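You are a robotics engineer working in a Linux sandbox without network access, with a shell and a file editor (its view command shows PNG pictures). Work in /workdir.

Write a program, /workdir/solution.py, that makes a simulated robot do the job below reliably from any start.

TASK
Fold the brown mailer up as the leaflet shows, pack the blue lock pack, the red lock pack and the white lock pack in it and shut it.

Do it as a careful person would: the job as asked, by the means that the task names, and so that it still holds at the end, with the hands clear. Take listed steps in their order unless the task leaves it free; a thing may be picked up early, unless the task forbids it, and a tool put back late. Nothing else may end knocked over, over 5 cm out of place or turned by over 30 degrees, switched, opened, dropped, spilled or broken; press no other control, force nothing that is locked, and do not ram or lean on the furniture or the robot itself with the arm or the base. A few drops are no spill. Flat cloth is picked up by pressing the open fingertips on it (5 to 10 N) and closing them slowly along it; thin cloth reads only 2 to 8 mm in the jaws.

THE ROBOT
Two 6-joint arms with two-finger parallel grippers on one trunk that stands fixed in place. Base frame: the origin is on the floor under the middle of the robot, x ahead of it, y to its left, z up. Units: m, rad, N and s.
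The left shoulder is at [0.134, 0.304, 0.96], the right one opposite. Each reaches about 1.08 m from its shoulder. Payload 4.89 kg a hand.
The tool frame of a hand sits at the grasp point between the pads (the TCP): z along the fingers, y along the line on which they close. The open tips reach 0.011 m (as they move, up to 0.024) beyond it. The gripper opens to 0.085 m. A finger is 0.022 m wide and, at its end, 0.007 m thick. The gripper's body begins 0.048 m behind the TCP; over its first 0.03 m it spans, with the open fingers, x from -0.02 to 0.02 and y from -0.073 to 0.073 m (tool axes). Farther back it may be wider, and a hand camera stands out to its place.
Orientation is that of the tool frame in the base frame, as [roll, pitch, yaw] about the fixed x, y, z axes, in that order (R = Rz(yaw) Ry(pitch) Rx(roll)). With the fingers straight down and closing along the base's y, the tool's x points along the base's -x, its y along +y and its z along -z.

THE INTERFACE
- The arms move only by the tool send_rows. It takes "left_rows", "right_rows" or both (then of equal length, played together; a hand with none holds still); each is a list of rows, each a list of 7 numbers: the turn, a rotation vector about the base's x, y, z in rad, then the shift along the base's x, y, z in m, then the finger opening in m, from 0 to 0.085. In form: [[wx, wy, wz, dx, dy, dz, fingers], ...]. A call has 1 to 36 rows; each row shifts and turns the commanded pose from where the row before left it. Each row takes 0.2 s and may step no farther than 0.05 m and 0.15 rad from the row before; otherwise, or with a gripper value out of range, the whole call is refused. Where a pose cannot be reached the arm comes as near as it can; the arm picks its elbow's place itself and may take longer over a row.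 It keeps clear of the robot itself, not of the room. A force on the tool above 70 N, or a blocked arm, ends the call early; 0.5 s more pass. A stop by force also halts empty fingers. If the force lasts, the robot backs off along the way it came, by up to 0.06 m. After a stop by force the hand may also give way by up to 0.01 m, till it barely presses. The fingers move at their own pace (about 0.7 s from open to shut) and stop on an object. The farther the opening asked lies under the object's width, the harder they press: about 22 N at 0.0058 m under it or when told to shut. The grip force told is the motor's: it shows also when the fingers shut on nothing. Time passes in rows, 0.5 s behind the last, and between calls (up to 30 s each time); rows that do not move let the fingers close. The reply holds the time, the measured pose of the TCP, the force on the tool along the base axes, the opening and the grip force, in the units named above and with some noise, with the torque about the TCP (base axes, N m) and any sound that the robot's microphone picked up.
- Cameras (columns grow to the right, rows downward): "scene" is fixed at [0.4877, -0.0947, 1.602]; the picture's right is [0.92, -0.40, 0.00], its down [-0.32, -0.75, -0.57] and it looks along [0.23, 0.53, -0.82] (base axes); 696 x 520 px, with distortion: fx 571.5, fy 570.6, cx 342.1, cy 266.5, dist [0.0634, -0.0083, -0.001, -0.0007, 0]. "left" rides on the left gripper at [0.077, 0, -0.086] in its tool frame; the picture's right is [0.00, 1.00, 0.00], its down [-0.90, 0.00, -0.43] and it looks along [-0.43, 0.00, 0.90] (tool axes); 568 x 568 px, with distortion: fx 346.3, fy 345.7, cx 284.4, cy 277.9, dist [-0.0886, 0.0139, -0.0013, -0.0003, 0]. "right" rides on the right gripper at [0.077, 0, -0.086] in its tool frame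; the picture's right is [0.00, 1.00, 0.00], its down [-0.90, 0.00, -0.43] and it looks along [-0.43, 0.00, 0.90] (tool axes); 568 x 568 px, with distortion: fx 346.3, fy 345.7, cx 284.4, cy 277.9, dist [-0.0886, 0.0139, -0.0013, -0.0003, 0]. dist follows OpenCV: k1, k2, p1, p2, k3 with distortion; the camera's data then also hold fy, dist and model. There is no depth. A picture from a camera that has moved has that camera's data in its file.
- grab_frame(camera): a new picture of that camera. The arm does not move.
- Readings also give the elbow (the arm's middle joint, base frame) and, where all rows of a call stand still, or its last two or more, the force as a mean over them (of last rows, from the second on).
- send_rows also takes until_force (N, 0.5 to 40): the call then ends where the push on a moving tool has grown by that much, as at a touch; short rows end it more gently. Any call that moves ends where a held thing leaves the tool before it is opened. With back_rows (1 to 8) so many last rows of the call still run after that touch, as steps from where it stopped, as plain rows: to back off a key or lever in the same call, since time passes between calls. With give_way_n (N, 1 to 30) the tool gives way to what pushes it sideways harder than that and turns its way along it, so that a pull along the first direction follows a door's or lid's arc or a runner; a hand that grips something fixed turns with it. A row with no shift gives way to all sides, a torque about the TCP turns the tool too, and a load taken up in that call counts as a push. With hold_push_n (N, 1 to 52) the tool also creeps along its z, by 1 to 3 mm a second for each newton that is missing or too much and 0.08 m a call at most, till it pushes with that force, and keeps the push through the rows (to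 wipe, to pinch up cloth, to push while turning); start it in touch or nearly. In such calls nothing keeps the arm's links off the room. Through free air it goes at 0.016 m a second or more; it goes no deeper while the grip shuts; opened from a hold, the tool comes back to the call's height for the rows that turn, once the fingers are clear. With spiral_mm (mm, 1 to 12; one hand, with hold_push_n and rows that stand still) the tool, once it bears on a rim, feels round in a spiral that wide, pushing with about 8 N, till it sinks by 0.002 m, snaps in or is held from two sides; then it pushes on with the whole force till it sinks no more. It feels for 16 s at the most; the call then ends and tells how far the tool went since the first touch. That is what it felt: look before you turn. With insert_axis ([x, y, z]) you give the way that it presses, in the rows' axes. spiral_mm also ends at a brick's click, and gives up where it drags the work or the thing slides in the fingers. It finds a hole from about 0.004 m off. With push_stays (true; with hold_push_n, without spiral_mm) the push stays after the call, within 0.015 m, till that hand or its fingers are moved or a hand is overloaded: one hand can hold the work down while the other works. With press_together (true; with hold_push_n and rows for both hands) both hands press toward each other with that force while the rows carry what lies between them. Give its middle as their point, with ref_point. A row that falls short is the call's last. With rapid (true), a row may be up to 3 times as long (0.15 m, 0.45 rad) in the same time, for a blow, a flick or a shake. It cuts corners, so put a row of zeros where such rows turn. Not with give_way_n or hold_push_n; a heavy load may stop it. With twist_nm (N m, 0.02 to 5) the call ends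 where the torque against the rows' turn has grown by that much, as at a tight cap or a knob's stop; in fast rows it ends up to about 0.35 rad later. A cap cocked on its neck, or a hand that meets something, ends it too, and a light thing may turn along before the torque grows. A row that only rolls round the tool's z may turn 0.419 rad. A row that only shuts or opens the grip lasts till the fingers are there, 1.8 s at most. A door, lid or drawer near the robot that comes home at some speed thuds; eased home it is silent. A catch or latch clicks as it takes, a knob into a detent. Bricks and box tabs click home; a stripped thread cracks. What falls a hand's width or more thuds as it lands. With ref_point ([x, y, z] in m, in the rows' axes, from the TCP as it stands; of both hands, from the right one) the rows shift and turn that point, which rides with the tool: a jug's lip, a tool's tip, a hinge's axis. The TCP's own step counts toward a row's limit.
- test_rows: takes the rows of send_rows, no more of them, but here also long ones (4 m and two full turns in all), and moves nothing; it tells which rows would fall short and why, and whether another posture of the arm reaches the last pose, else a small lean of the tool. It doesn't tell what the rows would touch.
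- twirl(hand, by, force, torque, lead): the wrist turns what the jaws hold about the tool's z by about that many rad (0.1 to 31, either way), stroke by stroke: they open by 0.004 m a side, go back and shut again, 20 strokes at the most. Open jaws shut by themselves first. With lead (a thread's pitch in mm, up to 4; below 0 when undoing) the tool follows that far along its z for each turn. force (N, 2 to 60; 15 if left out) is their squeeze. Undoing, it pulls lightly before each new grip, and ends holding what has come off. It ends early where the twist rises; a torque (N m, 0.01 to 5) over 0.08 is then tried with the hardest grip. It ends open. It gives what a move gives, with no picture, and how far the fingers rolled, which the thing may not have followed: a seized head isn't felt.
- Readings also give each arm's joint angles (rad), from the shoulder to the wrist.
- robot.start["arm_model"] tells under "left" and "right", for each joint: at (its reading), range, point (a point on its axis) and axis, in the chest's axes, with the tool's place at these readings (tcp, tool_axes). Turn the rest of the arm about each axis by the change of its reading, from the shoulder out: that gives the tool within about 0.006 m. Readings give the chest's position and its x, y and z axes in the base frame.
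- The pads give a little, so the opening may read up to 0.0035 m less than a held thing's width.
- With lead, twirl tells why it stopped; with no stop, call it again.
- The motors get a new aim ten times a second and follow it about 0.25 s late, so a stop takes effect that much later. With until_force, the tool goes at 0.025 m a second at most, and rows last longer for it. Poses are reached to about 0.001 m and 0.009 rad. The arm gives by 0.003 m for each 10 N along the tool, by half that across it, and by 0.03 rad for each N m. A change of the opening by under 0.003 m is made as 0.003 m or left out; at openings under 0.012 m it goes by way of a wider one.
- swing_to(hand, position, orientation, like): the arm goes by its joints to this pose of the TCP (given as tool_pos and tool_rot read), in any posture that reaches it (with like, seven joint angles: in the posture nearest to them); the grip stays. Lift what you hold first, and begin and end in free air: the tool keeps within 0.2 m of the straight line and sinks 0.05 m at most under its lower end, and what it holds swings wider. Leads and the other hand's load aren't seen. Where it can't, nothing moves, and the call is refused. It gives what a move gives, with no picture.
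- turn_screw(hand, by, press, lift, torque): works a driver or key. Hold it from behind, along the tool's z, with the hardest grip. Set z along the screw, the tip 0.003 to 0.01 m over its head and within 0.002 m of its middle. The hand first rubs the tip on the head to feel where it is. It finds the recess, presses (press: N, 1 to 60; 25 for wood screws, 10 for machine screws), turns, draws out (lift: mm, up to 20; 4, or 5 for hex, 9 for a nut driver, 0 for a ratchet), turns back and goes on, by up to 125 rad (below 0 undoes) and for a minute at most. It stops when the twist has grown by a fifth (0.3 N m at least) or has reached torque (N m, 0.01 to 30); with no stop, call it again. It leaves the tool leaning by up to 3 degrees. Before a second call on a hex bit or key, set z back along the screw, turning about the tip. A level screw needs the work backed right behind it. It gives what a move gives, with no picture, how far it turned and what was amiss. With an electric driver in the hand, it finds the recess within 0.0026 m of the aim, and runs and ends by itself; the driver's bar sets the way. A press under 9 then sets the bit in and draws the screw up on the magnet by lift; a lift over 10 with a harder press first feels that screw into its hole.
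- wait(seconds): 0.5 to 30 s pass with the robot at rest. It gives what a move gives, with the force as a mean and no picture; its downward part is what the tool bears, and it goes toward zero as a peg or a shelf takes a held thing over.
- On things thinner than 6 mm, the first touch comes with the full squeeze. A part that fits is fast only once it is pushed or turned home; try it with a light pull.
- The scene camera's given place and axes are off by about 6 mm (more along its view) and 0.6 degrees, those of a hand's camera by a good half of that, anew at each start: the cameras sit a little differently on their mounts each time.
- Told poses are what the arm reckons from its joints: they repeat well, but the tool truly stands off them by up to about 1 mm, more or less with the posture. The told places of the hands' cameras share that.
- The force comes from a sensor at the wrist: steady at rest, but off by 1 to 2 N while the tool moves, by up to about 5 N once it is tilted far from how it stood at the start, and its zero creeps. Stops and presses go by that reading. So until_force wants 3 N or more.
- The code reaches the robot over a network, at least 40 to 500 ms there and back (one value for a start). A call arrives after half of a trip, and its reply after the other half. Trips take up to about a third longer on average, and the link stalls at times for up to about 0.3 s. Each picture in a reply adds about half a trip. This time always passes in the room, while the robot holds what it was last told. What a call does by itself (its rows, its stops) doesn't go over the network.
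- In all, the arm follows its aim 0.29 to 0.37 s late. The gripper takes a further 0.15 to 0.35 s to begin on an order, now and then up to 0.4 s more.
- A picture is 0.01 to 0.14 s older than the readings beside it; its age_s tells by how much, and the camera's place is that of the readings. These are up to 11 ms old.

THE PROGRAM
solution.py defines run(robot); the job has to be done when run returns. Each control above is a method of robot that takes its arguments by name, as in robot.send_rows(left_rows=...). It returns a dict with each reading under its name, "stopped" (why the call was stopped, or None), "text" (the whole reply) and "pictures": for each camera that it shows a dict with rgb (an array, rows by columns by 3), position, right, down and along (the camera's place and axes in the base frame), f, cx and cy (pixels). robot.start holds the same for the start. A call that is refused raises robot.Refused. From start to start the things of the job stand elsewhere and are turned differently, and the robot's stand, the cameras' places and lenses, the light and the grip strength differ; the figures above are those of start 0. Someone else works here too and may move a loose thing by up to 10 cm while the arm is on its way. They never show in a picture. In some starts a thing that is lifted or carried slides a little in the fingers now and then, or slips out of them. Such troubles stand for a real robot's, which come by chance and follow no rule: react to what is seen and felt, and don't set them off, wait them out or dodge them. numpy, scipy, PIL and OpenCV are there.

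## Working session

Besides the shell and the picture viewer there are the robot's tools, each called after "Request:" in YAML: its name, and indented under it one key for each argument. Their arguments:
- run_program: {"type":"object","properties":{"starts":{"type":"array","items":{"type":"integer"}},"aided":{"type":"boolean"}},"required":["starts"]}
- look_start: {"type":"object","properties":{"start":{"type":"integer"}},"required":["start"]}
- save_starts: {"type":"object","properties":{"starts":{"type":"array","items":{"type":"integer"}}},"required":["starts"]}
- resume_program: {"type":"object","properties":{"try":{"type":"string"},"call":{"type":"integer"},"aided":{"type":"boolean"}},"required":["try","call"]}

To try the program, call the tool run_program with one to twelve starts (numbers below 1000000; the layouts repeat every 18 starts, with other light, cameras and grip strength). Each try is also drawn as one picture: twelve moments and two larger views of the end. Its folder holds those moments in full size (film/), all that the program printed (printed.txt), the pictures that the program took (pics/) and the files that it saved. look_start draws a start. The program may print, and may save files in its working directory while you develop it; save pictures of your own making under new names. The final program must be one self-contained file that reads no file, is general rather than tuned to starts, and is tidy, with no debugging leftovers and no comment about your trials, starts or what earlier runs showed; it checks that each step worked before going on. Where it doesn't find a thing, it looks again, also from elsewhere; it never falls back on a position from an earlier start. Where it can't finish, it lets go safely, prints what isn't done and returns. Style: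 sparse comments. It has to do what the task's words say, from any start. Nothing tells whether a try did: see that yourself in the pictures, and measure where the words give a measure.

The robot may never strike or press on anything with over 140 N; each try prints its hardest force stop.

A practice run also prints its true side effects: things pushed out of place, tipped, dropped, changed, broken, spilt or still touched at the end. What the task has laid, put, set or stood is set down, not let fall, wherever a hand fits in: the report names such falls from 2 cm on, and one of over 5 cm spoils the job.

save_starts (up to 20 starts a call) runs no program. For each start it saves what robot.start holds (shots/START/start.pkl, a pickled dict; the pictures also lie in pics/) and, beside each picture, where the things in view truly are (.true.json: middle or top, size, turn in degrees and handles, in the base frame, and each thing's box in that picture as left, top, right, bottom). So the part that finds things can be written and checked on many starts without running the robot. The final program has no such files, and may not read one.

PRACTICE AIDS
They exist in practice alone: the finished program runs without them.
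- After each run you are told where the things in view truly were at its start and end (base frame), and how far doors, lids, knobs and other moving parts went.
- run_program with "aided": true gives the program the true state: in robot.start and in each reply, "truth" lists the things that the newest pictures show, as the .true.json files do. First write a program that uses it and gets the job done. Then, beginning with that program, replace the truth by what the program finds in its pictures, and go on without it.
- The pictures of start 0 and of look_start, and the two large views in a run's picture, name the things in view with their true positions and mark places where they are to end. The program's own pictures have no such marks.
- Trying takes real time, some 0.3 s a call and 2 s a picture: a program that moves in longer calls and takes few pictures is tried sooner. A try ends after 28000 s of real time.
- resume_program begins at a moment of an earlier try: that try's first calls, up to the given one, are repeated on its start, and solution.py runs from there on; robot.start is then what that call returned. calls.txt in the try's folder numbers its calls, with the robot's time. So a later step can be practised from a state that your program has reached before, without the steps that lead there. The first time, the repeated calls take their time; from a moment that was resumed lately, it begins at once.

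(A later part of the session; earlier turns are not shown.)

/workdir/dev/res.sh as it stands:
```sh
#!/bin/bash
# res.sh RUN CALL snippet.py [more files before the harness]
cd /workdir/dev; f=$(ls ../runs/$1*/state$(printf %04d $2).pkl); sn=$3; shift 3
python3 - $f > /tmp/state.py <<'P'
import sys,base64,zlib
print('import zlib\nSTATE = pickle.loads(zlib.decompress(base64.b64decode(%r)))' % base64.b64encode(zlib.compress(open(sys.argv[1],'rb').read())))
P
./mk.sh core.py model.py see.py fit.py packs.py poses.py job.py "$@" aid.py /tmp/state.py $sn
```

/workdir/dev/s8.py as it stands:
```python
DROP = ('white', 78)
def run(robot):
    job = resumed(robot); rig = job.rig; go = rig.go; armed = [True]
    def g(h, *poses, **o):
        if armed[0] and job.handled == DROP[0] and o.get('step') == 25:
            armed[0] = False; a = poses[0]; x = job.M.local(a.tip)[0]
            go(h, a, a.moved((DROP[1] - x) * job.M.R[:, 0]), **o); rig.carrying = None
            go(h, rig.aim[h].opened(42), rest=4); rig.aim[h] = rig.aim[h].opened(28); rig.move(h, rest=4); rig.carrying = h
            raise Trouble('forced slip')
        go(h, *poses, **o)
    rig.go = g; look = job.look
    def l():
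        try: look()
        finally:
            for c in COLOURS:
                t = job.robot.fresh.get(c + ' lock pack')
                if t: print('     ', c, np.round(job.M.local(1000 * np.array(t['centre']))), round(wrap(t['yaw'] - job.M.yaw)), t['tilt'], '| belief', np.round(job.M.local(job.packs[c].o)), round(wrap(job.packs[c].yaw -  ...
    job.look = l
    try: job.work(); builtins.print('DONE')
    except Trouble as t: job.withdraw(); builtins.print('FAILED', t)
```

```bash
cd /workdir/dev && cat core.py main.py aid.py r_aided.py
```

```text
"""Folds the mailer, packs the three lock packs in it and shuts it.

A model of the blank is fitted to the hand cameras' pictures after every step, and the first step that
the fit shows not to be done is taken next. Walls are raised from below where they overhang the bench.
Lengths are in mm and angles in degrees, except where the robot is spoken to.
"""
import itertools
import math
import re
from collections import Counter
from contextlib import suppress

import cv2
import numpy as np
from scipy.spatial.distance import cdist
from scipy.spatial.transform import Rotation

HANDS = ('left', 'right')
CAMERAS = HANDS + ('scene',)
HAND = {-1: 'left', 1: 'right'}
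SIDE = {'left': -1, 'right': 1}
OTHER = {'left': 'right', 'right': 'left'}
ALONG_X, UP = np.array([1.0, 0.0, 0.0]), np.array([0.0, 0.0, 1.0])
COLOURS = ('blue', 'red', 'white')
OPEN = 85.0
WORK_HEIGHT, EASY_REACH = 750.0, 800.0  # where the search for the work begins
GOOD_FIT = 0.6
EAR_IN = 80


class Trouble(Exception):
    pass


def vec(*a):
    return np.array(a, float)


def norm(v):
    return float(np.linalg.norm(v))


def dot(a, b):
    return np.einsum('...i,...i', a, b)


def unit(v):
    return v / np.maximum(np.linalg.norm(v, axis=-1, keepdims=True), 1e-9)


def distance_to(targets, points):
    """How far each of the points lies from the nearest target, seen from above."""
    return cdist(np.asarray(points)[:, :2], np.asarray(targets)[:, :2]).min(1, initial=np.inf)


def sin(a):
    return math.sin(math.radians(a))


def cos(a):
    return math.cos(math.radians(a))


def heading(a):
    return vec(cos(a), sin(a), 0)


def bearing(v):
    return math.degrees(math.atan2(v[1], v[0]))


def wrap(a):
    return (a + 180) % 360 - 180


def arc(a, b, step=8):
    return np.linspace(a, b, max(1, math.ceil(abs(b - a) / step)) + 1)[1:]


def turn(axis, a):
    """The rotation about a unit axis."""
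    x, y, z = axis
    K = np.array([[0, -z, y], [z, 0, -x], [-y, x, 0]], float)
    return np.eye(3) + sin(a) * K + (1 - cos(a)) * K @ K


def tool(camera, lean_to=0.0, lean=0.0):
    """Fingers down with the camera towards one bearing, then leant so that the wrist goes towards another."""
    return turn(heading(lean_to + 90), lean) @ np.column_stack([heading(camera), heading(camera - 90), -UP])


def tool_angles(R):
    lean, lean_to = math.degrees(math.acos(np.clip(-R[2, 2], -1, 1))), bearing(-R[:, 2])
    return bearing(turn(heading(lean_to + 90), -lean) @ R[:, 0]), lean_to, lean


def tip_length(gap):
    return float(np.interp(gap, [0, 20, 40, 60, 75, 85], [24, 24.3, 22.6, 19, 14.8, 11]))


class Pose:
    """A hand's pose, given by the point midway between its fingertips."""

    def __init__(self, tip, R, gap):
        self.tip, self.R, self.gap = np.asarray(tip, float), R, float(gap)

    @property
    def tcp(self):
        return self.tip - self.R[:, 2] * tip_length(self.gap)

    def moved(self, d):
        return Pose(self.tip + d, self.R, self.gap)

    def back(self, d):
        return self.moved(-d * self.R[:, 2])

    def opened(self, gap):
        return Pose(self.tip, self.R, gap)

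    def spheres(self):
        """Centres and radii of balls that stand for the hand with its camera."""
        g = self.gap / 2
        finger = ((g + 4, -9, 12), (g + 5, -28, 13), (g + 16, -50, 19), (50, -80, 22))
        body = [(0, 0, -90, 28), (0, 0, -145, 42), (0, 0, -195, 42), (0, 0, -255, 55), (-44, 0, -122, 25), (82, 0, -120, 27)]
        s = np.array([(0, k * y, z, r) for k in (-1, 1) for y, z, r in finger] + body)
        return self.tip + s[:, :3] @ self.R.T, s[:, 3]

    def room(self, points):
        centres, radii = self.spheres()
        return (cdist(centres, points) - radii[:, None]).min(initial=100)


class Frame:
    """A frame that lies on the bench top."""

    def __init__(self, origin, yaw):
        self.o, self.yaw, self.R = np.asarray(origin, float), wrap(yaw), turn(UP, yaw)

    def at(self, *p):
        return self.o + np.asarray(p[0] if len(p) == 1 else (p + (0,))[:3], float) @ self.R.T

    def local(self, p):
        return (np.asarray(p, float) - self.o) @ self.R

    def pose(self, tip, R, gap):
        return Pose(self.at(tip), self.R @ R, gap)

    def sub(self, x, y, yaw=0.0):
        return Frame(self.at(x, y), self.yaw + yaw)

    def towards(self, goal, step=12.0, pivot=0.0):
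        """Frames from this one to the goal, with the point at y = pivot going straight."""
        a, b, change = self.at(0, pivot), goal.at(0, pivot), wrap(goal.yaw - self.yaw)
        n = max(2, math.ceil(abs(change) / 4), math.ceil(norm(b - a) / step))
        return [Frame(a + (b - a) * t, self.yaw + change * t).sub(0, -pivot) for t in np.linspace(0, 1, n + 1)]


class Rig:
    """The two arms."""

    def __init__(self, robot):
        self.robot, self.last = robot, robot.start
        chest, axes = np.array(self.last['chest position']), np.array(self.last['chest axes'])
        self.base = {h: 1000 * (chest + np.array(self.last['arm_model'][h]['point'][0]) @ axes) for h in HANDS}
        self.aim = {h: self.measured(h) for h in HANDS}
        self.bench, self.keep_off, self.carrying, self.clicks = WORK_HEIGHT, np.zeros((0, 3)), None, 0

    def gap(self, h):
        return 1000 * self.last[h + '_finger_gap']

    def force(self, h):
        return np.array(self.last.get(h + '_mean force', self.last[h + '_ft_force']))

    def measured(self, h, gap=None):
        R = Rotation.from_euler('xyz', self.last[h + '_tool_rot']).as_matrix()
        gap = min(OPEN, max(0.0, self.gap(h))) if gap is None else gap
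        return Pose(1000 * np.array(self.last[h + '_tool_pos']) + R[:, 2] * tip_length(gap), R, gap)

    def home(self, h, point):
        return bearing(self.base[h] - point)

    def note(self, reply):
        self.last = reply
        self.clicks += len(re.findall(r'heard:[^\n]*click', reply['text']))

    def wait(self, seconds):
        self.note(self.robot.wait(seconds=seconds))

    def joints(self, h, pose):
        """Joint angles (rad) with the elbow up and the arm's corner points, or None out of reach."""
        s, z = SIDE[h], pose.R[:, 2]
        wrist = pose.tcp - 242 * z - self.base[h]
        far = math.hypot(wrist[0], wrist[1])
        if far < 170:
            return None
        swing = math.atan2(wrist[1], wrist[0]) - s * math.asin(134 / far)
        out, across = vec(math.cos(swing), math.sin(swing), 0), s * vec(-math.sin(swing), math.cos(swing), 0)
        pitch = math.atan2(z @ out, -z[2])
        link = out * math.cos(pitch) + UP * math.sin(pitch)
        knee = wrist - 100 * link
        c = ((knee @ out) ** 2 + knee[2] ** 2 - 425 ** 2 - 392 ** 2) / (2 * 425 * 392)
        if abs(c) > 0.995:
            return None
        q3 = math.acos(c)
        q2 = math.atan2(knee @ out, knee[2]) - math.atan2(392 * math.sin(q3), 425 + 392 * c)
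        q6 = s * math.atan2(link @ pose.R[:, 1], -link @ pose.R[:, 0])
        q = vec(s * swing, q2, q3, q2 + q3 + pitch, math.acos(np.clip(z @ across, -1, 1)), q6)
        elbow = 425 * (out * math.sin(q2) + UP * math.cos(q2))
        return q, self.base[h] + np.array([elbow, knee - 134 * across, knee, wrist])

    def ease(self, h, *poses):
        """How far (rad) the joints keep from their limits and from a stretched arm or wrist; negative out of reach."""
        worst, before = 1.0, None
        for pose in poses:
            found = self.joints(h, pose)
            if found is None:
                return -1.0
            q = found[0]
            if before is not None and abs(q[5] - before) > math.pi:
                return -1.0
            worst = min(worst, q[2] - 0.2, 2.8 - q[2], q[3] + 1.05, 4.65 - q[3], q[4] - 0.1, 2.9 - q[4], 2.98 - abs(q[5]))
            before = q[5]
        return worst

    def move(self, h, *poses, step=45.0, swing=8.0, rest=0, **options):
        """Goes through the poses in straight lines and tells why it was stopped, if it was."""
        rows, reached, a = [], [], self.aim[h]
        for b in poses:
            w = Rotation.from_matrix(b.R @ a.R.T).as_rotvec()
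            length = max(norm(b.tip - a.tip), norm(b.tcp - a.tcp))
            n = max(1, math.ceil(max(length / step, math.degrees(norm(w)) / swing) - 1e-6))
            before = a
            for i in range(1, n + 1):
                now = Pose(a.tip + (b.tip - a.tip) * i / n, Rotation.from_rotvec(w * i / n).as_matrix() @ a.R, b.gap)
                shift = (b.tcp - a.tcp) / n if a.gap != b.gap else now.tcp - before.tcp
                rows.append([float(x) for x in (*(w / n), *(shift / 1000), b.gap / 1000)])
                reached.append(now)
                before = now
            a = b
        moving = len(rows)
        rows += [[0.0] * 6 + [a.gap / 1000]] * rest
        reached += [a] * rest
        for i in range(0, len(rows), 36):
            try:
                self.note(self.robot.send_rows(**{h + '_rows': rows[i:i + 36]}, **options))
            except self.robot.Refused as refusal:
                return f'refused: {refusal}'
            aim = self.aim[h] = reached[min(i + 36, len(rows)) - 1]
            stopped = self.last['stopped']
            if stopped:
                other = self.aim[OTHER[h]]
                self.aim = {k: self.measured(k, self.aim[k].gap) for k in HANDS}
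                if 'left the tool' not in stopped or self.carrying:
                    return stopped
                # Fingers that only press on the card are sometimes taken for a grip.
                if norm(other.tip - self.aim[OTHER[h]].tip) > 2:
                    self.move(OTHER[h], other, step=5)
                row = re.search(r'row (\d+)', stopped)
                todo = reached[min(i + (int(row[1]) if row else 1), moving - 1):moving]
                return self.move(h, *todo, step=step, swing=swing, rest=rest, **options)
            there = self.measured(h, aim.gap)
            if norm(there.tcp - aim.tcp) > 5 + norm(self.force(h)):
                self.aim[h] = there
                return 'out of reach'
        return None

    def go(self, h, *poses, **options):
        stopped = self.move(h, *poses, **options)
        if stopped:
            raise Trouble(f'the {h} hand was stopped: {stopped}')

    def route(self, h, a, b):
        """Poses from a to b that turn the camera the way round that the wrist allows."""
        ends = []
        for p in (a, b):
            camera, lean_to, lean = tool_angles(p.R)
            found, home = self.joints(h, p), self.home(h, p.tcp - 242 * p.R[:, 2])
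            roll = -SIDE[h] * math.degrees(found[0][5]) if found else wrap(camera - home)
            ends.append((camera, roll, heading(lean_to) * lean, home))
        (c0, n0, l0, h0), (c1, n1, l1, h1) = ends
        change = n1 - n0 + wrap(h1 - h0)
        change += wrap(c1 - c0 - change)
        turns = abs(change), norm(l1 - l0)
        n = max(1, math.ceil(max(sum(turns) / 10, max(turns) / 8, norm(b.tip - a.tip) / 40)))
        way = []
        for t in np.arange(1, n + 1) / n:
            lean = l0 + (l1 - l0) * t
            way.append(Pose(a.tip + (b.tip - a.tip) * t, tool(c0 + change * t, bearing(lean), norm(lean)), b.gap))
        return way

    def body(self, h, pose):
        """Balls for the hand and its arm."""
        centres, radii = pose.spheres()
        found = self.joints(h, pose)
        if found is None:
            return centres, radii
        elbow, bend, knee, _ = found[1]
        arm = np.vstack([knee, np.linspace(bend, elbow, 6), np.linspace(elbow, self.base[h], 5)[1:-1]])
        return np.vstack([centres, arm]), np.concatenate([radii, [58] * len(arm)])

    def apart(self, h, pose):
        (centres, radii), (others, sizes) = self.body(h, pose), self.body(OTHER[h], self.aim[OTHER[h]])
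        return (cdist(centres, others) - radii[:, None] - sizes).min()

    def clearance(self, h, pose):
        load = pose.tip + np.outer([-22, 22] * (self.carrying == h), pose.R[:, 0])
        return min(self.apart(h, pose), pose.room(self.keep_off), cdist(load, self.keep_off).min(initial=200) - 18)

    def travel(self, h, goal):
        """Goes through free air: straight if that is clear of the work and the other hand, else over or round."""
        a = self.aim[h]
        if norm(goal.tip - a.tip) < 3 and np.allclose(goal.R, a.R, atol=0.02) and goal.gap == a.gap:
            return
        ends, ways = [(p.tip, self.clearance(h, p) - 3) for p in (a, goal)], []

        def spare(pose):
            return self.clearance(h, pose) - min(26, *(room + 0.2 * norm(pose.tip - end) for end, room in ends))

        for height, back in ((0, 0), (120, 0), (170, 0), (0, 120), (225, 0), (170, 120), (225, 120), (280, 60), (225, 220)):
            aside = heading(self.home(h, goal.tip)) * back
            via = [p.moved(UP * max(0, self.bench + height - p.tip[2]) + aside) for p in (a, goal)]
            stops = [a] + (via if height or back else []) + [goal]
            way = [p for u, v in zip(stops, stops[1:]) for p in self.route(h, u, v)]
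            strain = min(0, self.ease(h, *way) - min(0, self.ease(h, a), self.ease(h, goal)))
            ways.append((min(0, *map(spare, way)) + 300 * strain, way))
            if ways[-1][0] == 0:
                break
        way = max(ways, key=lambda w: w[0])[1]
        if min(self.clearance(h, p) for p in way) < min(0, *(room for _, room in ends)) - 2 or self.apart(h, goal) < -15:
            raise Trouble(f'the {h} hand has no free way')
        stopped = self.move(h, *way, swing=8.5, rest=2)
        if stopped and (stopped != 'out of reach' or norm(self.aim[h].tip - goal.tip) > 30):
            raise Trouble(f'the {h} hand was stopped on its way: {stopped}')
        self.aim[h] = self.measured(h, goal.gap)


def run(robot):
    job = Job(robot)
    try:
        job.survey()
        job.work()
        print('The mailer is folded, packed and shut.')
    except Trouble as trouble:
        job.withdraw()
        undone = [name for name, _, _ in job.steps() if name not in job.passed]
        print(f'Stopped: {trouble}. Not done:', ', '.join(undone))


# ---- development harness (never part of the final program) ----
import pickle, base64, traceback, builtins
def print(*a, **k):
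    with open('log.txt', 'a') as f: builtins.print(*a, file=f)
NAMES = {'front': 'front wall', 'back': 'back wall', 'lid': 'lid', 'tuck': 'tuck flap'}
for _s, _n in ((-1, 'left '), (1, 'right ')):
    NAMES.update({(k, _s): _n + v for k, v in {'front ear': 'front ear', 'back ear': 'back ear', 'wing': 'lid wing', 'outer': 'outer wall', 'top': 'wall top', 'inner': 'inner wall'}.items()})
def short(k): return k[:2] if isinstance(k, str) else 'LR'[k[1] > 0] + ''.join(w[0] for w in k[0].split())
def show(a): return ' '.join(f'{short(k)}={a[k]:.0f}' for k in NAMES if k in a and abs(a[k]) > 2)
def tframe(t): return Frame(vec(1000 * t['centre'][0], 1000 * t['centre'][1], 740), t['yaw'])
def tpack(t, z=740): return Pack(vec(1000 * t['centre'][0], 1000 * t['centre'][1], z), t['yaw'], 22 if 60 < t['tilt'] < 120 else 34)
class Spy:
    def __init__(self, robot, calls=0):
        self.robot, self.start, self.Refused, self.calls, self.truth, self.fresh = robot, robot.start, robot.Refused, calls, {}, {}
        self.take(robot.start)
    def loud(self): return False
    def take(self, rep):
        tr = rep.get('truth')
        if isinstance(tr, dict): tr = tr.get('things', tr)
        self.newest = {t['name'].replace('brown mailer ', ''): t for t in tr or []}
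        self.truth.update(self.newest); self.fresh.update(self.newest)
    def __getattr__(self, name):
        def call(**k):
            rep = getattr(self.robot, name)(**k); self.calls += 1
            if name == 'grab_frame': self.take(rep)
            else:
                odd = [l for l in rep['text'].split('\n') if l.startswith('heard')]
                odd += [l[:170] for l in rep['text'].split('\n') if 'out of reach' in l]
                if odd or rep['stopped'] and ('left the tool' not in rep['stopped'] or self.loud()): print(f"   [{self.calls}]", (rep['stopped'] or '').replace('stopped in ', '').replace('the force on the tool changed by as much as was asked', 'touch')[:50], *odd)
            return rep
        return call
def plain(v):
    if isinstance(v, Pack): return ('K', v.o.tolist(), v.yaw, v.width)
    if isinstance(v, (list, set)): return list(v)
    if isinstance(v, Frame): return ('F', v.o.tolist(), v.yaw)
    if isinstance(v, Pose): return ('P', v.tip.tolist(), v.R.tolist(), v.gap)
    if isinstance(v, np.ndarray): return ('A', np.round(v, 3).tolist())
    if isinstance(v, dict): return {k: plain(x) for k, x in v.items()}
    return v
def fancy(v):
    if isinstance(v, tuple) and v and v[0] == 'K': return Pack(*v[1:])
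    if isinstance(v, tuple) and v and v[0] == 'F': return Frame(v[1], v[2])
    if isinstance(v, tuple) and v and v[0] == 'P': return Pose(v[1], np.array(v[2]), v[3])
    if isinstance(v, tuple) and v and v[0] == 'A': return np.array(v[1])
    if isinstance(v, dict): return {k: fancy(x) for k, x in v.items()}
    return v
_track, _settle, QUAL = track, settle, []
def track(views, guesses):
    S, q = _track(views, guesses); QUAL.append(round(q, 2)); return S, q
def settle(*a, **k):
    S, q = _settle(*a, **k); settle.q = q; return S, q
class Logged(Job):
    count, label, shown, snaps = 0, '', {}, []
    def __init__(self, robot):
        Job.__init__(self, robot); robot.loud = lambda: self.rig.carrying
    def snap(self, camera):
        v = Job.snap(self, camera); v.truth = self.robot.newest
        v.raw = {h: plain(self.rig.measured(h)) for h in HANDS}; self.snaps = self.snaps + [v]
        return v
    def state(self):
        d = {k: v for k, v in vars(self).items() if k not in ('rig', 'robot', 'snaps', 'seen') and not callable(v)}
        d['aim'], d['bench'], d['calls'] = self.rig.aim, self.rig.bench, self.robot.calls
        return plain(d)
    def restore(self, d):
        d = fancy(d); self.rig.aim, self.rig.bench, self.robot.calls = d.pop('aim'), d.pop('bench'), d.pop('calls')
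        d['angles'] = {**self.angles, **d['angles']}; d.setdefault('clutter', vec(0, 0, 0)[None]); vars(self).update(d); self.tries = Counter(d.get('tries', {})); self.locked, self.passed = set(self.locked), set(self.passed); self.seen = Shape(self.M, dict(self.angles)); self.expect({})
    def record(self, kind, views, state=None, **more):
        self.count += 1
        pickle.dump(dict(kind=kind, label=self.label, state=state or self.state(), truth=dict(self.robot.fresh), base=self.rig.base, **more,
                         views=[(v.camera, v.picture, v.raw, v.truth) for v in views]), open(f'rec{self.count:03d}.pkl', 'wb'))
    def true_state(self):
        T = self.robot.fresh
        return (tframe(T['brown mailer']) if 'brown mailer' in T else None), {k: T[v]['now'] for k, v in NAMES.items() if v in T}
    def keep(self):
        pickle.dump(self.state(), open(f'state{self.robot.calls:04d}.pkl', 'wb'))
    def calibrate(self):
        self.snaps = []
        try: return Job.calibrate(self)
        finally:
            self.record('first', self.snaps[:1]); self.record('calibrate', self.snaps[-8:]); M = self.true_state()[0]
            print('calibrate', len(self.snaps), round(getattr(settle, 'q', 0), 2), round(self.rig.bench, 1), M and self.M and np.round(M.local(self.M.o)[:2], 1))
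    def survey(self):
        Job.survey(self); self.record('packs', self.snaps[-10:]); self.keep()
    def look(self):
        before, M0, self.snaps, self.robot.fresh, QUAL[:] = self.state(), self.M, [], {}, []
        try: Job.look(self)
        finally: self.record('follow', self.snaps, before)
        M, a = self.true_state(); d = M0.local(self.M.o); new = {k: v for k, v in self.angles.items() if abs(v - self.shown.get(k, 0)) > 4}; self.shown = {**self.shown, **new}
        line = f"[{self.robot.calls} t={self.rig.last['time']:.0f} r{self.count}] {self.label}: B{np.round(self.B.local(self.M.o)[:2])} {wrap(self.M.yaw - self.B.yaw):.0f} off({d[0]:.0f},{d[1]:.0f},{wrap(self.M.yaw - M0.yaw):.0f}) q{QUAL} {show(new)}"
        if M and (norm((M.o - self.M.o)[:2]) > 2.2 or abs(wrap(M.yaw - self.M.yaw)) > 1.2): line += f' POSE ERR {np.round(M.local(self.M.o)[:2], 1)} {wrap(self.M.yaw - M.yaw):.1f}'
        e = {k: self.angles.get(k, 0) - v for k, v in a.items()}
        for k in in_sight(self.angles):
            if k in e and abs(e[k] + (e.get(('top', k[1]), 0) if k[0] == 'inner' else 0)) > (3.5 if k in ('front', 'back', 'lid') else 7): line += f' ERR {short(k)}={a[k]:.0f}{e[k]:+.0f}'
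        if self.label.startswith('pack'): line += ' ' + ' '.join(f'{c[0]}{np.round(self.M.local(self.packs[c].o)[:2])}' for c in self.packed)
        if self.label.startswith('shut'): line += ' true ' + show({k: v for k, v in a.items() if k in ('lid', 'tuck', 'back')})
        print(line); self.keep()
    def confirm(self):
        self.snaps = []
        try: Job.confirm(self)
        finally:
            b = [v.bare_at(Shape(self.M, self.angles).place(FACE, FACE_PANEL), 7) for v in self.snaps]
            if sum(x.sum() for x in b) > 3: print('   confirm', [(int(x.sum()), len(x)) for x in b]); self.record('confirm', self.snaps)
    def sight_pack(self, c, views, middle, half):
        old = self.packs.get(c); ok = Job.sight_pack(self, c, views, middle, half); P = self.packs.get(c); t = [v.truth[c + ' lock pack'] for v in views if c + ' lock pack' in v.truth]
        if not ok: print(f'   [{self.robot.calls}] {c} not sighted within {half} in {len(views)} views'); self.record('pack', views, colour=c)
        elif t and (norm((tpack(t[-1]).o - P.o)[:2]) > 4.5 or tpack(t[-1]).width != P.width): print(f'   [{self.robot.calls}] {c} PACK ERR', np.round(tpack(t[-1]).local(P.o)[:2]), P.width, t[-1]['tilt']); self.record('pack', views, colour=c)
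        elif old and norm(old.o - P.o) > 16 and half != 60: print(f'   [{self.robot.calls}] {c} found {norm(old.o - P.o):.0f} mm away')
        return ok
    def choose_places(self):
        Job.choose_places(self); edge = self.B
        print('edge', round(edge.o @ edge.R[:, 1], 1), round(edge.yaw, 2), [round(F.o @ edge.R[:, 0]) for F in (edge, self.S, self.F[-1], self.F[1], self.G)], round(wrap(self.G.yaw - edge.yaw)), self.lid_side, self.near)
_travel = Rig.travel
def travel(self, h, goal):
    a = self.apart(h, goal)
    if a < 5: print(f'   apart {a:.0f}')
    return _travel(self, h, goal)
Rig.travel = travel
def tagged(cls, name):
    f = getattr(cls, name)
    def g(self, *a):
        label = self.label = name + ''.join(f' {x}' for x in a if isinstance(x, (int, str)))
        try: return f(self, *a)
        finally: self.label = label
    setattr(cls, name, g)
for _n in 'drag carry fold_wall fold_ears square_back roll_side lock_side fold_wing fold_tuck shut pack move_aside draw_near'.split(): tagged(Logged, _n)
def peek(job, tag, h, *cams):
    job.robot.fresh = {}
    for c in cams or (h, 'scene'): job.snap(c)
    M, a = job.true_state(); rig = job.rig
    print(' ', tag, show({k: v for k, v in a.items() if k in WATCH}), 'M', np.round(job.M.local(M.o)[:2]) if M else None, round(wrap(M.yaw - job.M.yaw)) if M else '', 'F', np.round(rig.force(h) @ job.M.R, 1), 'err', np.round((rig.measured(h, rig.aim[h].gap).tip - rig.aim[h].tip) @ job.M.R, 1), f'gap {rig.gap(h):.1f}')
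WATCH = ('lid', 'tuck', 'back', ('wing', 1), ('wing', -1))
def resumed(robot, cls=None):
    job = (cls or Logged)(Spy(robot)); job.restore(STATE); return job
def watched(job, every=1):
    go = job.rig.go
    def g(h, *poses, **o):
        n = len(poses)
        for i in range(0, n, max(5, n // 3) if n > 6 else n):
            go(h, *poses[i:i + (max(5, n // 3) if n > 6 else n)], **{**o, 'rest': max(2, o.get('rest', 0))})
            if o.get('step', 45) <= 20 or n > 3 and o.get('swing') != 8.5: peek(job, f'{h[0]}{n}', h)
    job.rig.go = g
    return go
def run(robot):
    job = Logged(Spy(robot))
    try: job.survey(); job.work(); builtins.print('DONE')
    except Trouble as t: job.withdraw(); builtins.print('FAILED', t, job.label, job.robot.calls)
```

```bash
cd /workdir/dev && ls ../runs/051_start97/state*.pkl | tail -15; ./res.sh 051_start97 403 s8.py; echo ok
```

```text
../runs/051_start97/state0109.pkl
../runs/051_start97/state0134.pkl
../runs/051_start97/state0145.pkl
../runs/051_start97/state0174.pkl
../runs/051_start97/state0202.pkl
../runs/051_start97/state0246.pkl
../runs/051_start97/state0287.pkl
../runs/051_start97/state0298.pkl
../runs/051_start97/state0322.pkl
../runs/051_start97/state0345.pkl
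../runs/051_start97/state0369.pkl
../runs/051_start97/state0386.pkl
../runs/051_start97/state0403.pkl
../runs/051_start97/state0420.pkl
../runs/051_start97/state0454.pkl
ok
```

Request:
resume_program:
  try: "051_start97"
  call: 403
  aided: true

```text
start 97: the program ran to its end; ended at 1399 s after 170 calls; force stops 0; side effects: none; picture: runs/053_start97/film.png
truly, at the start (base frame, m): brown mailer middle [0.708, 0.392, 0.741], turned -118.0 degrees; blue lock pack middle [0.904, 0.606, 0.751], turned -155.0 degrees; brown mailer inside top [0.711, 0.39, 0.743], turned -118.0 degrees; red lock pack middle [0.809, 0.154, 0.751], turned 105.0 degrees; white lock pack middle [0.793, 0.064, 0.751], turned -61.0 degrees; black rotor middle [0.667, -0.035, 0.749], turned -78.0 degrees; white baffle ring middle [0.677, -0.17, 0.746], turned -90.0 degrees; round metal liner middle [0.797, -0.045, 0.748], turned -90.0 degrees; brown mailer front wall middle [0.647, 0.426, 0.741], turned to 0.0 degrees (shut 90.0, open 0.0); brown mailer right front ear middle [0.598, 0.333, 0.741], turned to -0.0 degrees (shut 90.0, open 0.0); clear drum middle [0.827, -0.19, 0.78], turned -90.0 degrees; brown mailer left front ear middle [0.698, 0.517, 0.741], turned to -0.0 degrees (shut 90.0, open 0.0); brown mailer right inner wall middle [0.629, 0.247, 0.741], turned to 0.0 degrees (shut 90.0, open 0.0); brown mailer right wall top middle [0.642, 0.27, 0.741], turned to 0.0 degrees (shut 90.0, open 0.0); brown mailer right outer wall middle [0.654, 0.294, 0.741], turned to -0.0 degrees (shut 90.0, open 0.0); brown mailer right back ear middle [0.718, 0.268, 0.741], turned to 0.0 degrees (shut 90.0, open 0.0)
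truly, at the end (base frame, m): brown mailer middle [0.64, 0.356, 0.741], turned -92.0 degrees; blue lock pack middle [0.648, 0.407, 0.754], turned -98.0 degrees; brown mailer inside top [0.644, 0.356, 0.743], turned -92.0 degrees; red lock pack middle [0.647, 0.357, 0.754], turned 88.0 degrees; white lock pack middle [0.627, 0.288, 0.76], turned -91.0 degrees; brown mailer tuck flap middle [0.618, 0.357, 0.858], turned to 72.0 degrees (shut 90.0, open 0.0); brown mailer right lid wing middle [0.645, 0.281, 0.818], turned to 97.1 degrees (shut 90.0, open 0.0); brown mailer left lid wing middle [0.65, 0.431, 0.818], turned to 94.8 degrees (shut 90.0, open 0.0); brown mailer lid middle [0.662, 0.355, 0.826], turned to 32.7 degrees (shut 90.0, open 0.0); brown mailer right wall top middle [0.637, 0.271, 0.788], turned to 93.7 degrees (shut 90.0, open 0.0); brown mailer left wall top middle [0.644, 0.441, 0.788], turned to 94.5 degrees (shut 90.0, open 0.0); brown mailer right front ear middle [0.61, 0.272, 0.764], turned to 89.4 degrees (shut 90.0, open 0.0); brown mailer right outer wall middle [0.637, 0.268, 0.765], turned to 89.4 degrees (shut 90.0, open 0.0); brown mailer right inner wall middle [0.637, 0.275, 0.765], turned to 85.4 degrees (shut 90.0, open 0.0); brown mailer left inner wall middle [0.643, 0.437, 0.765], turned to 84.6 degrees (shut 90.0, open 0.0); brown mailer left outer wall middle [0.644, 0.445, 0.765], turned to 89.4 degrees (shut 90.0, open 0.0)
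truly, parts that move: brown mailer front wall turns from 90 (shut) to 0 (open) degrees: 0 at the start, 0 to 157.8 on the way, 89.6 at the end; brown mailer right front ear turns from 90 (shut) to 0 (open) degrees: -0 at the start, -69.6 to 159.4 on the way, 89.4 at the end; brown mailer left front ear turns from 90 (shut) to 0 (open) degrees: -0 at the start, -69.6 to 158.2 on the way, 89.4 at the end; brown mailer right inner wall turns from 90 (shut) to 0 (open) degrees: 0 at the start, 0 to 103.8 on the way, 85.4 at the end; brown mailer right wall top turns from 90 (shut) to 0 (open) degrees: 0 at the start, 0 to 94.1 on the way, 93.7 at the end; brown mailer right outer wall turns from 90 (shut) to 0 (open) degrees: -0 at the start, -0 to 90.8 on the way, 89.4 at the end; brown mailer right back ear turns from 90 (shut) to 0 (open) degrees: 0 at the start, -61 to 155.9 on the way, 90 at the end; brown mailer right lid wing turns from 90 (shut) to 0 (open) degrees: 0 at the start, 0 to 164.7 on the way, 97.1 at the end
FAILED could not shut the lid
```

```bash
cd /workdir/runs/053_start97 && cat log.txt
```

```text
pack the white lock pack: forced slip
   [423] white found 27 mm away
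[423 t=1082 r20] pack white: B[40. 60.] -2 off(0,-0,0) q[0.82] Rt=85 Ri=97 ERR Li=85+19 b[-51.   6.] r[-2.  6.] w[ 66. -10.]
      blue [-52.   7.  14.] -6 0 | belief [-51.   6.   3.] 174 34.0
      red [-4.  8. 14.] -180 0 | belief [-2.  6.  3.] -179 34.0
      white [67. -8. 20.] -175 90 | belief [ 66. -10.   3.] 178 22.0
   [440] row 5 (left hand): touch; the commanded pose now l
   [443] row 5 (left hand): touch; the commanded pose now l
shut the lid: the tuck flap does not go in
[453 t=1147 r21] shut: B[40. 63.] -2 off(-0,3,-0) q[0.86] li=30 tu=70 ERR Li=85+19 true li=31 tu=69
      blue [-51.   6.  14.] -6 0 | belief [-51.   3.   3.] 174 34.0
      red [-3.  7. 14.] -180 0 | belief [-1.  3.  3.] -179 34.0
      white [67. -9. 20.] -8 90 | belief [ 66. -13.   3.] 178 22.0
   [470] row 6 (left hand): touch; the commanded pose now l
   [474] row 6 (left hand): touch; the commanded pose now l
shut the lid: the tuck flap does not go in
[484 t=1212 r22] shut: B[39. 63.] -2 off(-1,-1,0) q[0.83]  ERR Li=85+19 true li=32 tu=72
      blue [-52.   6.  14.] -6 0 | belief [-49.   3.   3.] 174 34.0
      red [-3.  8. 14.] -180 0 | belief [-0.  4.  3.] -179 34.0
      white [67. -8. 20.] 1 90 | belief [ 67. -13.   3.] 178 22.0
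   [501] row 6 (left hand): touch; the commanded pose now l
   [504] row 5 (left hand): touch; the commanded pose now l
shut the lid: the tuck flap does not go in
[514 t=1276 r23] shut: B[37. 65.] -2 off(-1,2,0) q[0.81]  ERR Li=85+19 true li=33 tu=72
      blue [-52.   6.  14.] -6 0 | belief [-48.   1.   3.] 174 34.0
      red [-3.  8. 14.] -180 0 | belief [1. 2. 3.] -179 34.0
      white [68. -9. 20.] 1 90 | belief [ 69. -15.   3.] 178 22.0
   [530] row 5 (left hand): touch; the commanded pose now l
   [533] row 5 (left hand): touch; the commanded pose now l
shut the lid: the tuck flap does not go in
[543 t=1336 r24] shut: B[37. 67.] -2 off(-0,2,-0) q[0.81]  ERR Li=85+19 true li=33 tu=72
      blue [-53.   6.  14.] -6 0 | belief [-48.  -1.   3.] 174 34.0
      red [-3.  7. 14.] -180 0 | belief [ 2. -0.  3.] -179 34.0
      white [67. -9. 20.] 1 90 | belief [ 69. -17.   3.] 178 22.0
   [560] row 6 (left hand): touch; the commanded pose now l
   [563] row 5 (left hand): touch; the commanded pose now l
shut the lid: the tuck flap does not go in
[573 t=1399 r25] shut: B[37. 67.] -2 off(-1,0,-0) q[0.82]  ERR Li=85+19 true li=33 tu=72
      blue [-52.   7.  14.] -6 0 | belief [-47.  -1.   3.] 174 34.0
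      red [-2.  8. 14.] -180 0 | belief [ 2. -1.  3.] -179 34.0
      white [ 68. -10.  20.] 1 90 | belief [ 70. -17.   3.] 178 22.0
```

View /workdir/runs/053_start97/film.png

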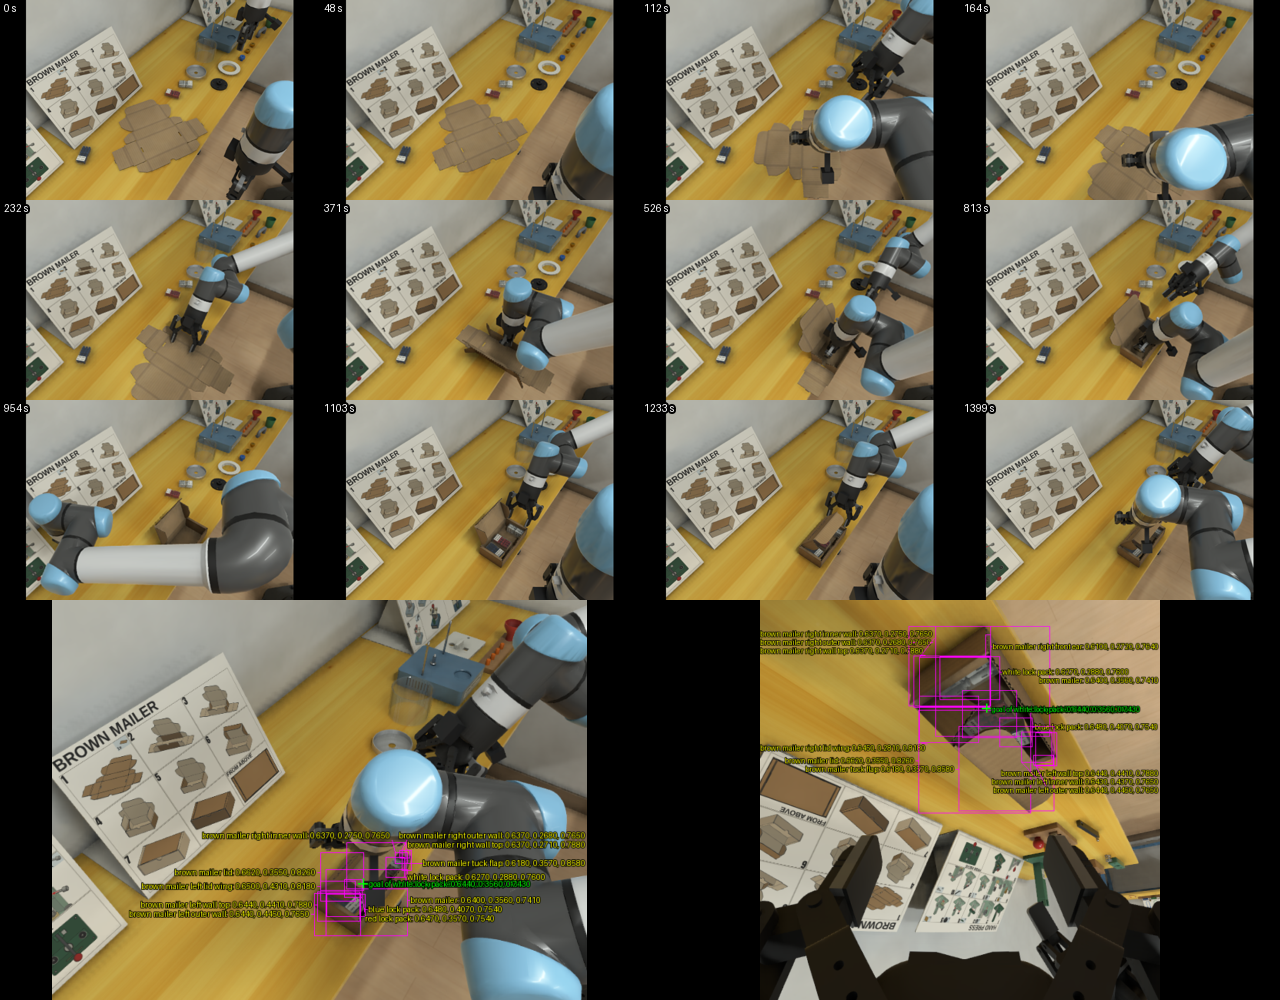

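```bash
cd /workdir/dev && cat poses.py | sed -n 70,142p; cat packs.py | sed -n 1,45p; grep -h "pack white" ../runs/05[01]_*/log.txt | sed 's/.*\(b\[.*\)/\1/' | head -40
```

```text
def lid_fork(M, s, lid, tuck, gap=None, slant=None):
    """The open hand astride the tuck flap's crease: the rear fingertip on the lid, the front one on the flap."""
    crease, along, inner = lid_axes(90, lid)
    rear = vec(-27.5, -1.5)
    span = 21 * vec(cos(tuck), sin(tuck)) + 1.5 * vec(sin(tuck), -cos(tuck)) - rear
    gap, slant = gap or norm(span), bearing(span) if slant is None else slant
    u, n = rear + gap / 2 * vec(cos(slant), sin(slant))
    tip = crease - s * 8 * ALONG_X + (TUCK_Y - LID_Y + u) * along + n * inner
    return M.pose(tip, turn(ALONG_X, lid + slant - 90) @ tool(outward(s)), gap)


def wall_hold(M, s, w):
    if w > 0:
        return M.pose(vec(-s * 22, -24, BOARD), tool(-90, -90, 35), 70)
    return M.pose(vec(-s * 18, 11, BOARD), tool(-90, 90, 9), 60)


def wall_top(M, s):
    return M.pose(vec(s * 84, 3, 49), tool(-90), 0)


def rim_hold(M, s):
    return M.pose(vec(s * 93, 0, 43), tool(outward(s), outward(s), 25), 66)


def base_hold(M, s, lean):
    return M.pose(vec(s * 22, 12, BOARD), tool(-90, -90, lean), 36)


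def pack_grip(P, lean, gap, crosswise=False, height=14):
    """Astride a pack that lies along y, with the camera and the lean towards -y or, crosswise, towards -x."""
    P = P.sub(0, 0, -90 * crosswise)
    return P.pose(vec(0, 6 * sin(lean), height), tool(-90, -90, lean), gap)


def raised(pose, height):
    return pose, pose.moved(height * UP)


def wall_reach(S, s):
    """The farthest poses of a stage, with the side of the hand that takes them."""
    back = [wall_pose(S, s, 1, *key) for key in ((-10, 160, 59), (98, 135, 10), (101, 35, -10))]
    yield s, (back[0].back(70), *back)
    yield -s, (wall_pose(S, s, -1, -30, 42, 59).back(70), wall_pose(S, s, -1, 158, 35, 59))
    for w in (-1, 1):
        yield -s * w, raised(wall_hold(S, s, w), 90)


def side_reach(F, side):
    for s in (side,) if side else (-1, 1):
        ears = [ear_pose(F, s, w, 90, -20) for w in (1, -1)]
        for pose in (side_pose(F, s, -20, -36), side_fork(F, s, 45, 40, 126, 44), *ears):
            yield s, (pose, pose.back(60))
        yield -s, raised(base_hold(F, -s, 12), 90)
        yield s, raised(wall_top(F, s), 50)
        if s > 0:
            yield s, (lid_push(F, s, 81, -24, 14).back(60), lid_push(F, s, 81, -24, 14))


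def shut_reach(G, s):
    yield s, (lid_fork(G, s, -38, 0, 72, 100).back(55), lid_fork(G, s, 72, 108))
    yield -s, raised(rim_hold(G, -s), 50)


def lid_reach(G, near):
    for s in (-1, 1):
        first, last, leaving = (wing_fork(G, s, 88, -30, *key) for key in ((32, 32, 52, 14, 31), (160, 32, 30), (80, 32, 30)))
        yield s, (first, last, leaving.back(70))
        yield s, raised(base_hold(G, s, 27), 90)
    tuck = [tuck_grip(G, near, 88, lid, angle, 7) for lid, angle in ((-24, 0), (-38, 55), (-52, 112))]
    yield near, (tuck[0].back(60), *tuck[1:])
    yield from shut_reach(G, near)


def ramp(x, zero, one):
    return np.clip((x - zero) / (one - zero), 0, 1)


def pack_tints(view):
    """For each pixel, how much it looks like each kind of lock; white also stands for the labels."""
    bench = view.logs[view.bare * view.free > 0]
    light = np.median(bench, 0) - vec(0.19, 0, -0.77) if len(bench) > 3000 else 5.11
    r, g, b = np.moveaxis(view.logs - light, -1, 0)
    plain, pale = ramp(g - b, 0.26, 0.1), ramp(g, -0.62, -0.4)
    red = plain * ramp(r - g - (g - b) / 2, 0.1, 0.22)
    blue = ramp(r - b, 0.08, -0.08) * (1 - pale) * ramp(g, -1.35, -1.05)
    return {'red': np.float32(red), 'blue': np.float32(blue), 'white': np.float32(plain * pale * (1 - red))}


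class PackFinder:
    """Finds the pack of one colour in some views, leaving out what the mailer hides."""

    def __init__(self, views, colour, shape, edge):
        self.views, self.shape, self.edge = views, shape, edge
        self.own = [view.tints()[colour] for view in views]
        self.like = [np.maximum(own, view.tints()['white']) for own, view in zip(self.own, views)]

    def shown(self, view, points):
        uv = view.project(points)
        return uv, view.clear(uv) & ~self.shape.hidden(view.eye, points)

    def top(self, P):
        """How many views show the pack's top, and how far it has the pack's colour and pattern."""
        points, sums = P.top(0.2 * P.width), np.zeros(4)
        for view, own, like in zip(self.views, self.own, self.like):
            uv, shown = self.shown(view, points)
            if shown.any():
                own, like, light = (view.sample(image, uv[None])[0][shown] for image in (own, like, view.logs))
                sums += shown.mean() * vec(1, own.mean(), like.mean(), light[:, 1].std())
        own, like, pattern = sums[1:] / max(sums[0], 0.01)
        return sums[0], ramp(min(like, 2.2 * own), 0.45, 0.85) * ramp(pattern, 0.02, 0.1)

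    def rim(self, P, width):
        """How much more like the pack the pictures are just inside its outline than just outside."""
        corners = P.at([(a * (P.width / 2 - 1.8), b * 30.5, P.height - z) for a in (-1, 1) for b in (-1, 1) for z in (1.5, 5)])
        total, count, shares = 0.0, 4.0, np.linspace(0.06, 0.94, 8)[:, None, None]
        for view, like in zip(self.views, self.like):
b[-50.   6.] r[-5.  5.] w[43.  3.]
b[-51.   5.] r[-4.  5.] w[43.  4.]
b[-52.   5.] r[-6.  4.] w[41.  4.]
b[-48.   6.] r[-3.  6.] w[43.  5.]
b[-45.   5.] r[-6.  5.] w[43.  4.]
b[-49.   6.] r[-2.  4.]
b[-50.   6.] r[-4.  5.] w[43.  4.]
b[-45.   5.] r[-2.  6.] w[43.  5.]
b[-49.   5.] r[-4.  3.] w[42.  5.]
b[-50.   6.] r[-6.  6.] w[43.  5.]
b[-45.   5.] r[-2.  5.]
b[-45.   5.] r[-2.  5.] w[43.  5.]
b[-50.   5.] r[-5.  4.] w[42.  4.]
b[-46.   6.] r[-3.  6.] w[43.  5.]
b[-52.   6.] r[-5.  6.] w[43.  4.]
b[-50.   3.] r[-4.  3.] w[44.  5.]
b[-51.   7.] r[-5.  6.] w[43.  2.]
b[-50.   7.] r[-4.  5.] w[42.  5.]
b[-55.   7.] r[-8.  5.] w[42.  4.]
b[-52.   7.] r[-4.  5.] w[42.  4.]
b[-51.   5.] r[-6.  7.] w[43.  4.]
b[-52.   8.] r[-4.  4.] w[43.  4.]
b[-50.   6.] r[-3.  4.] w[43.  5.]
```

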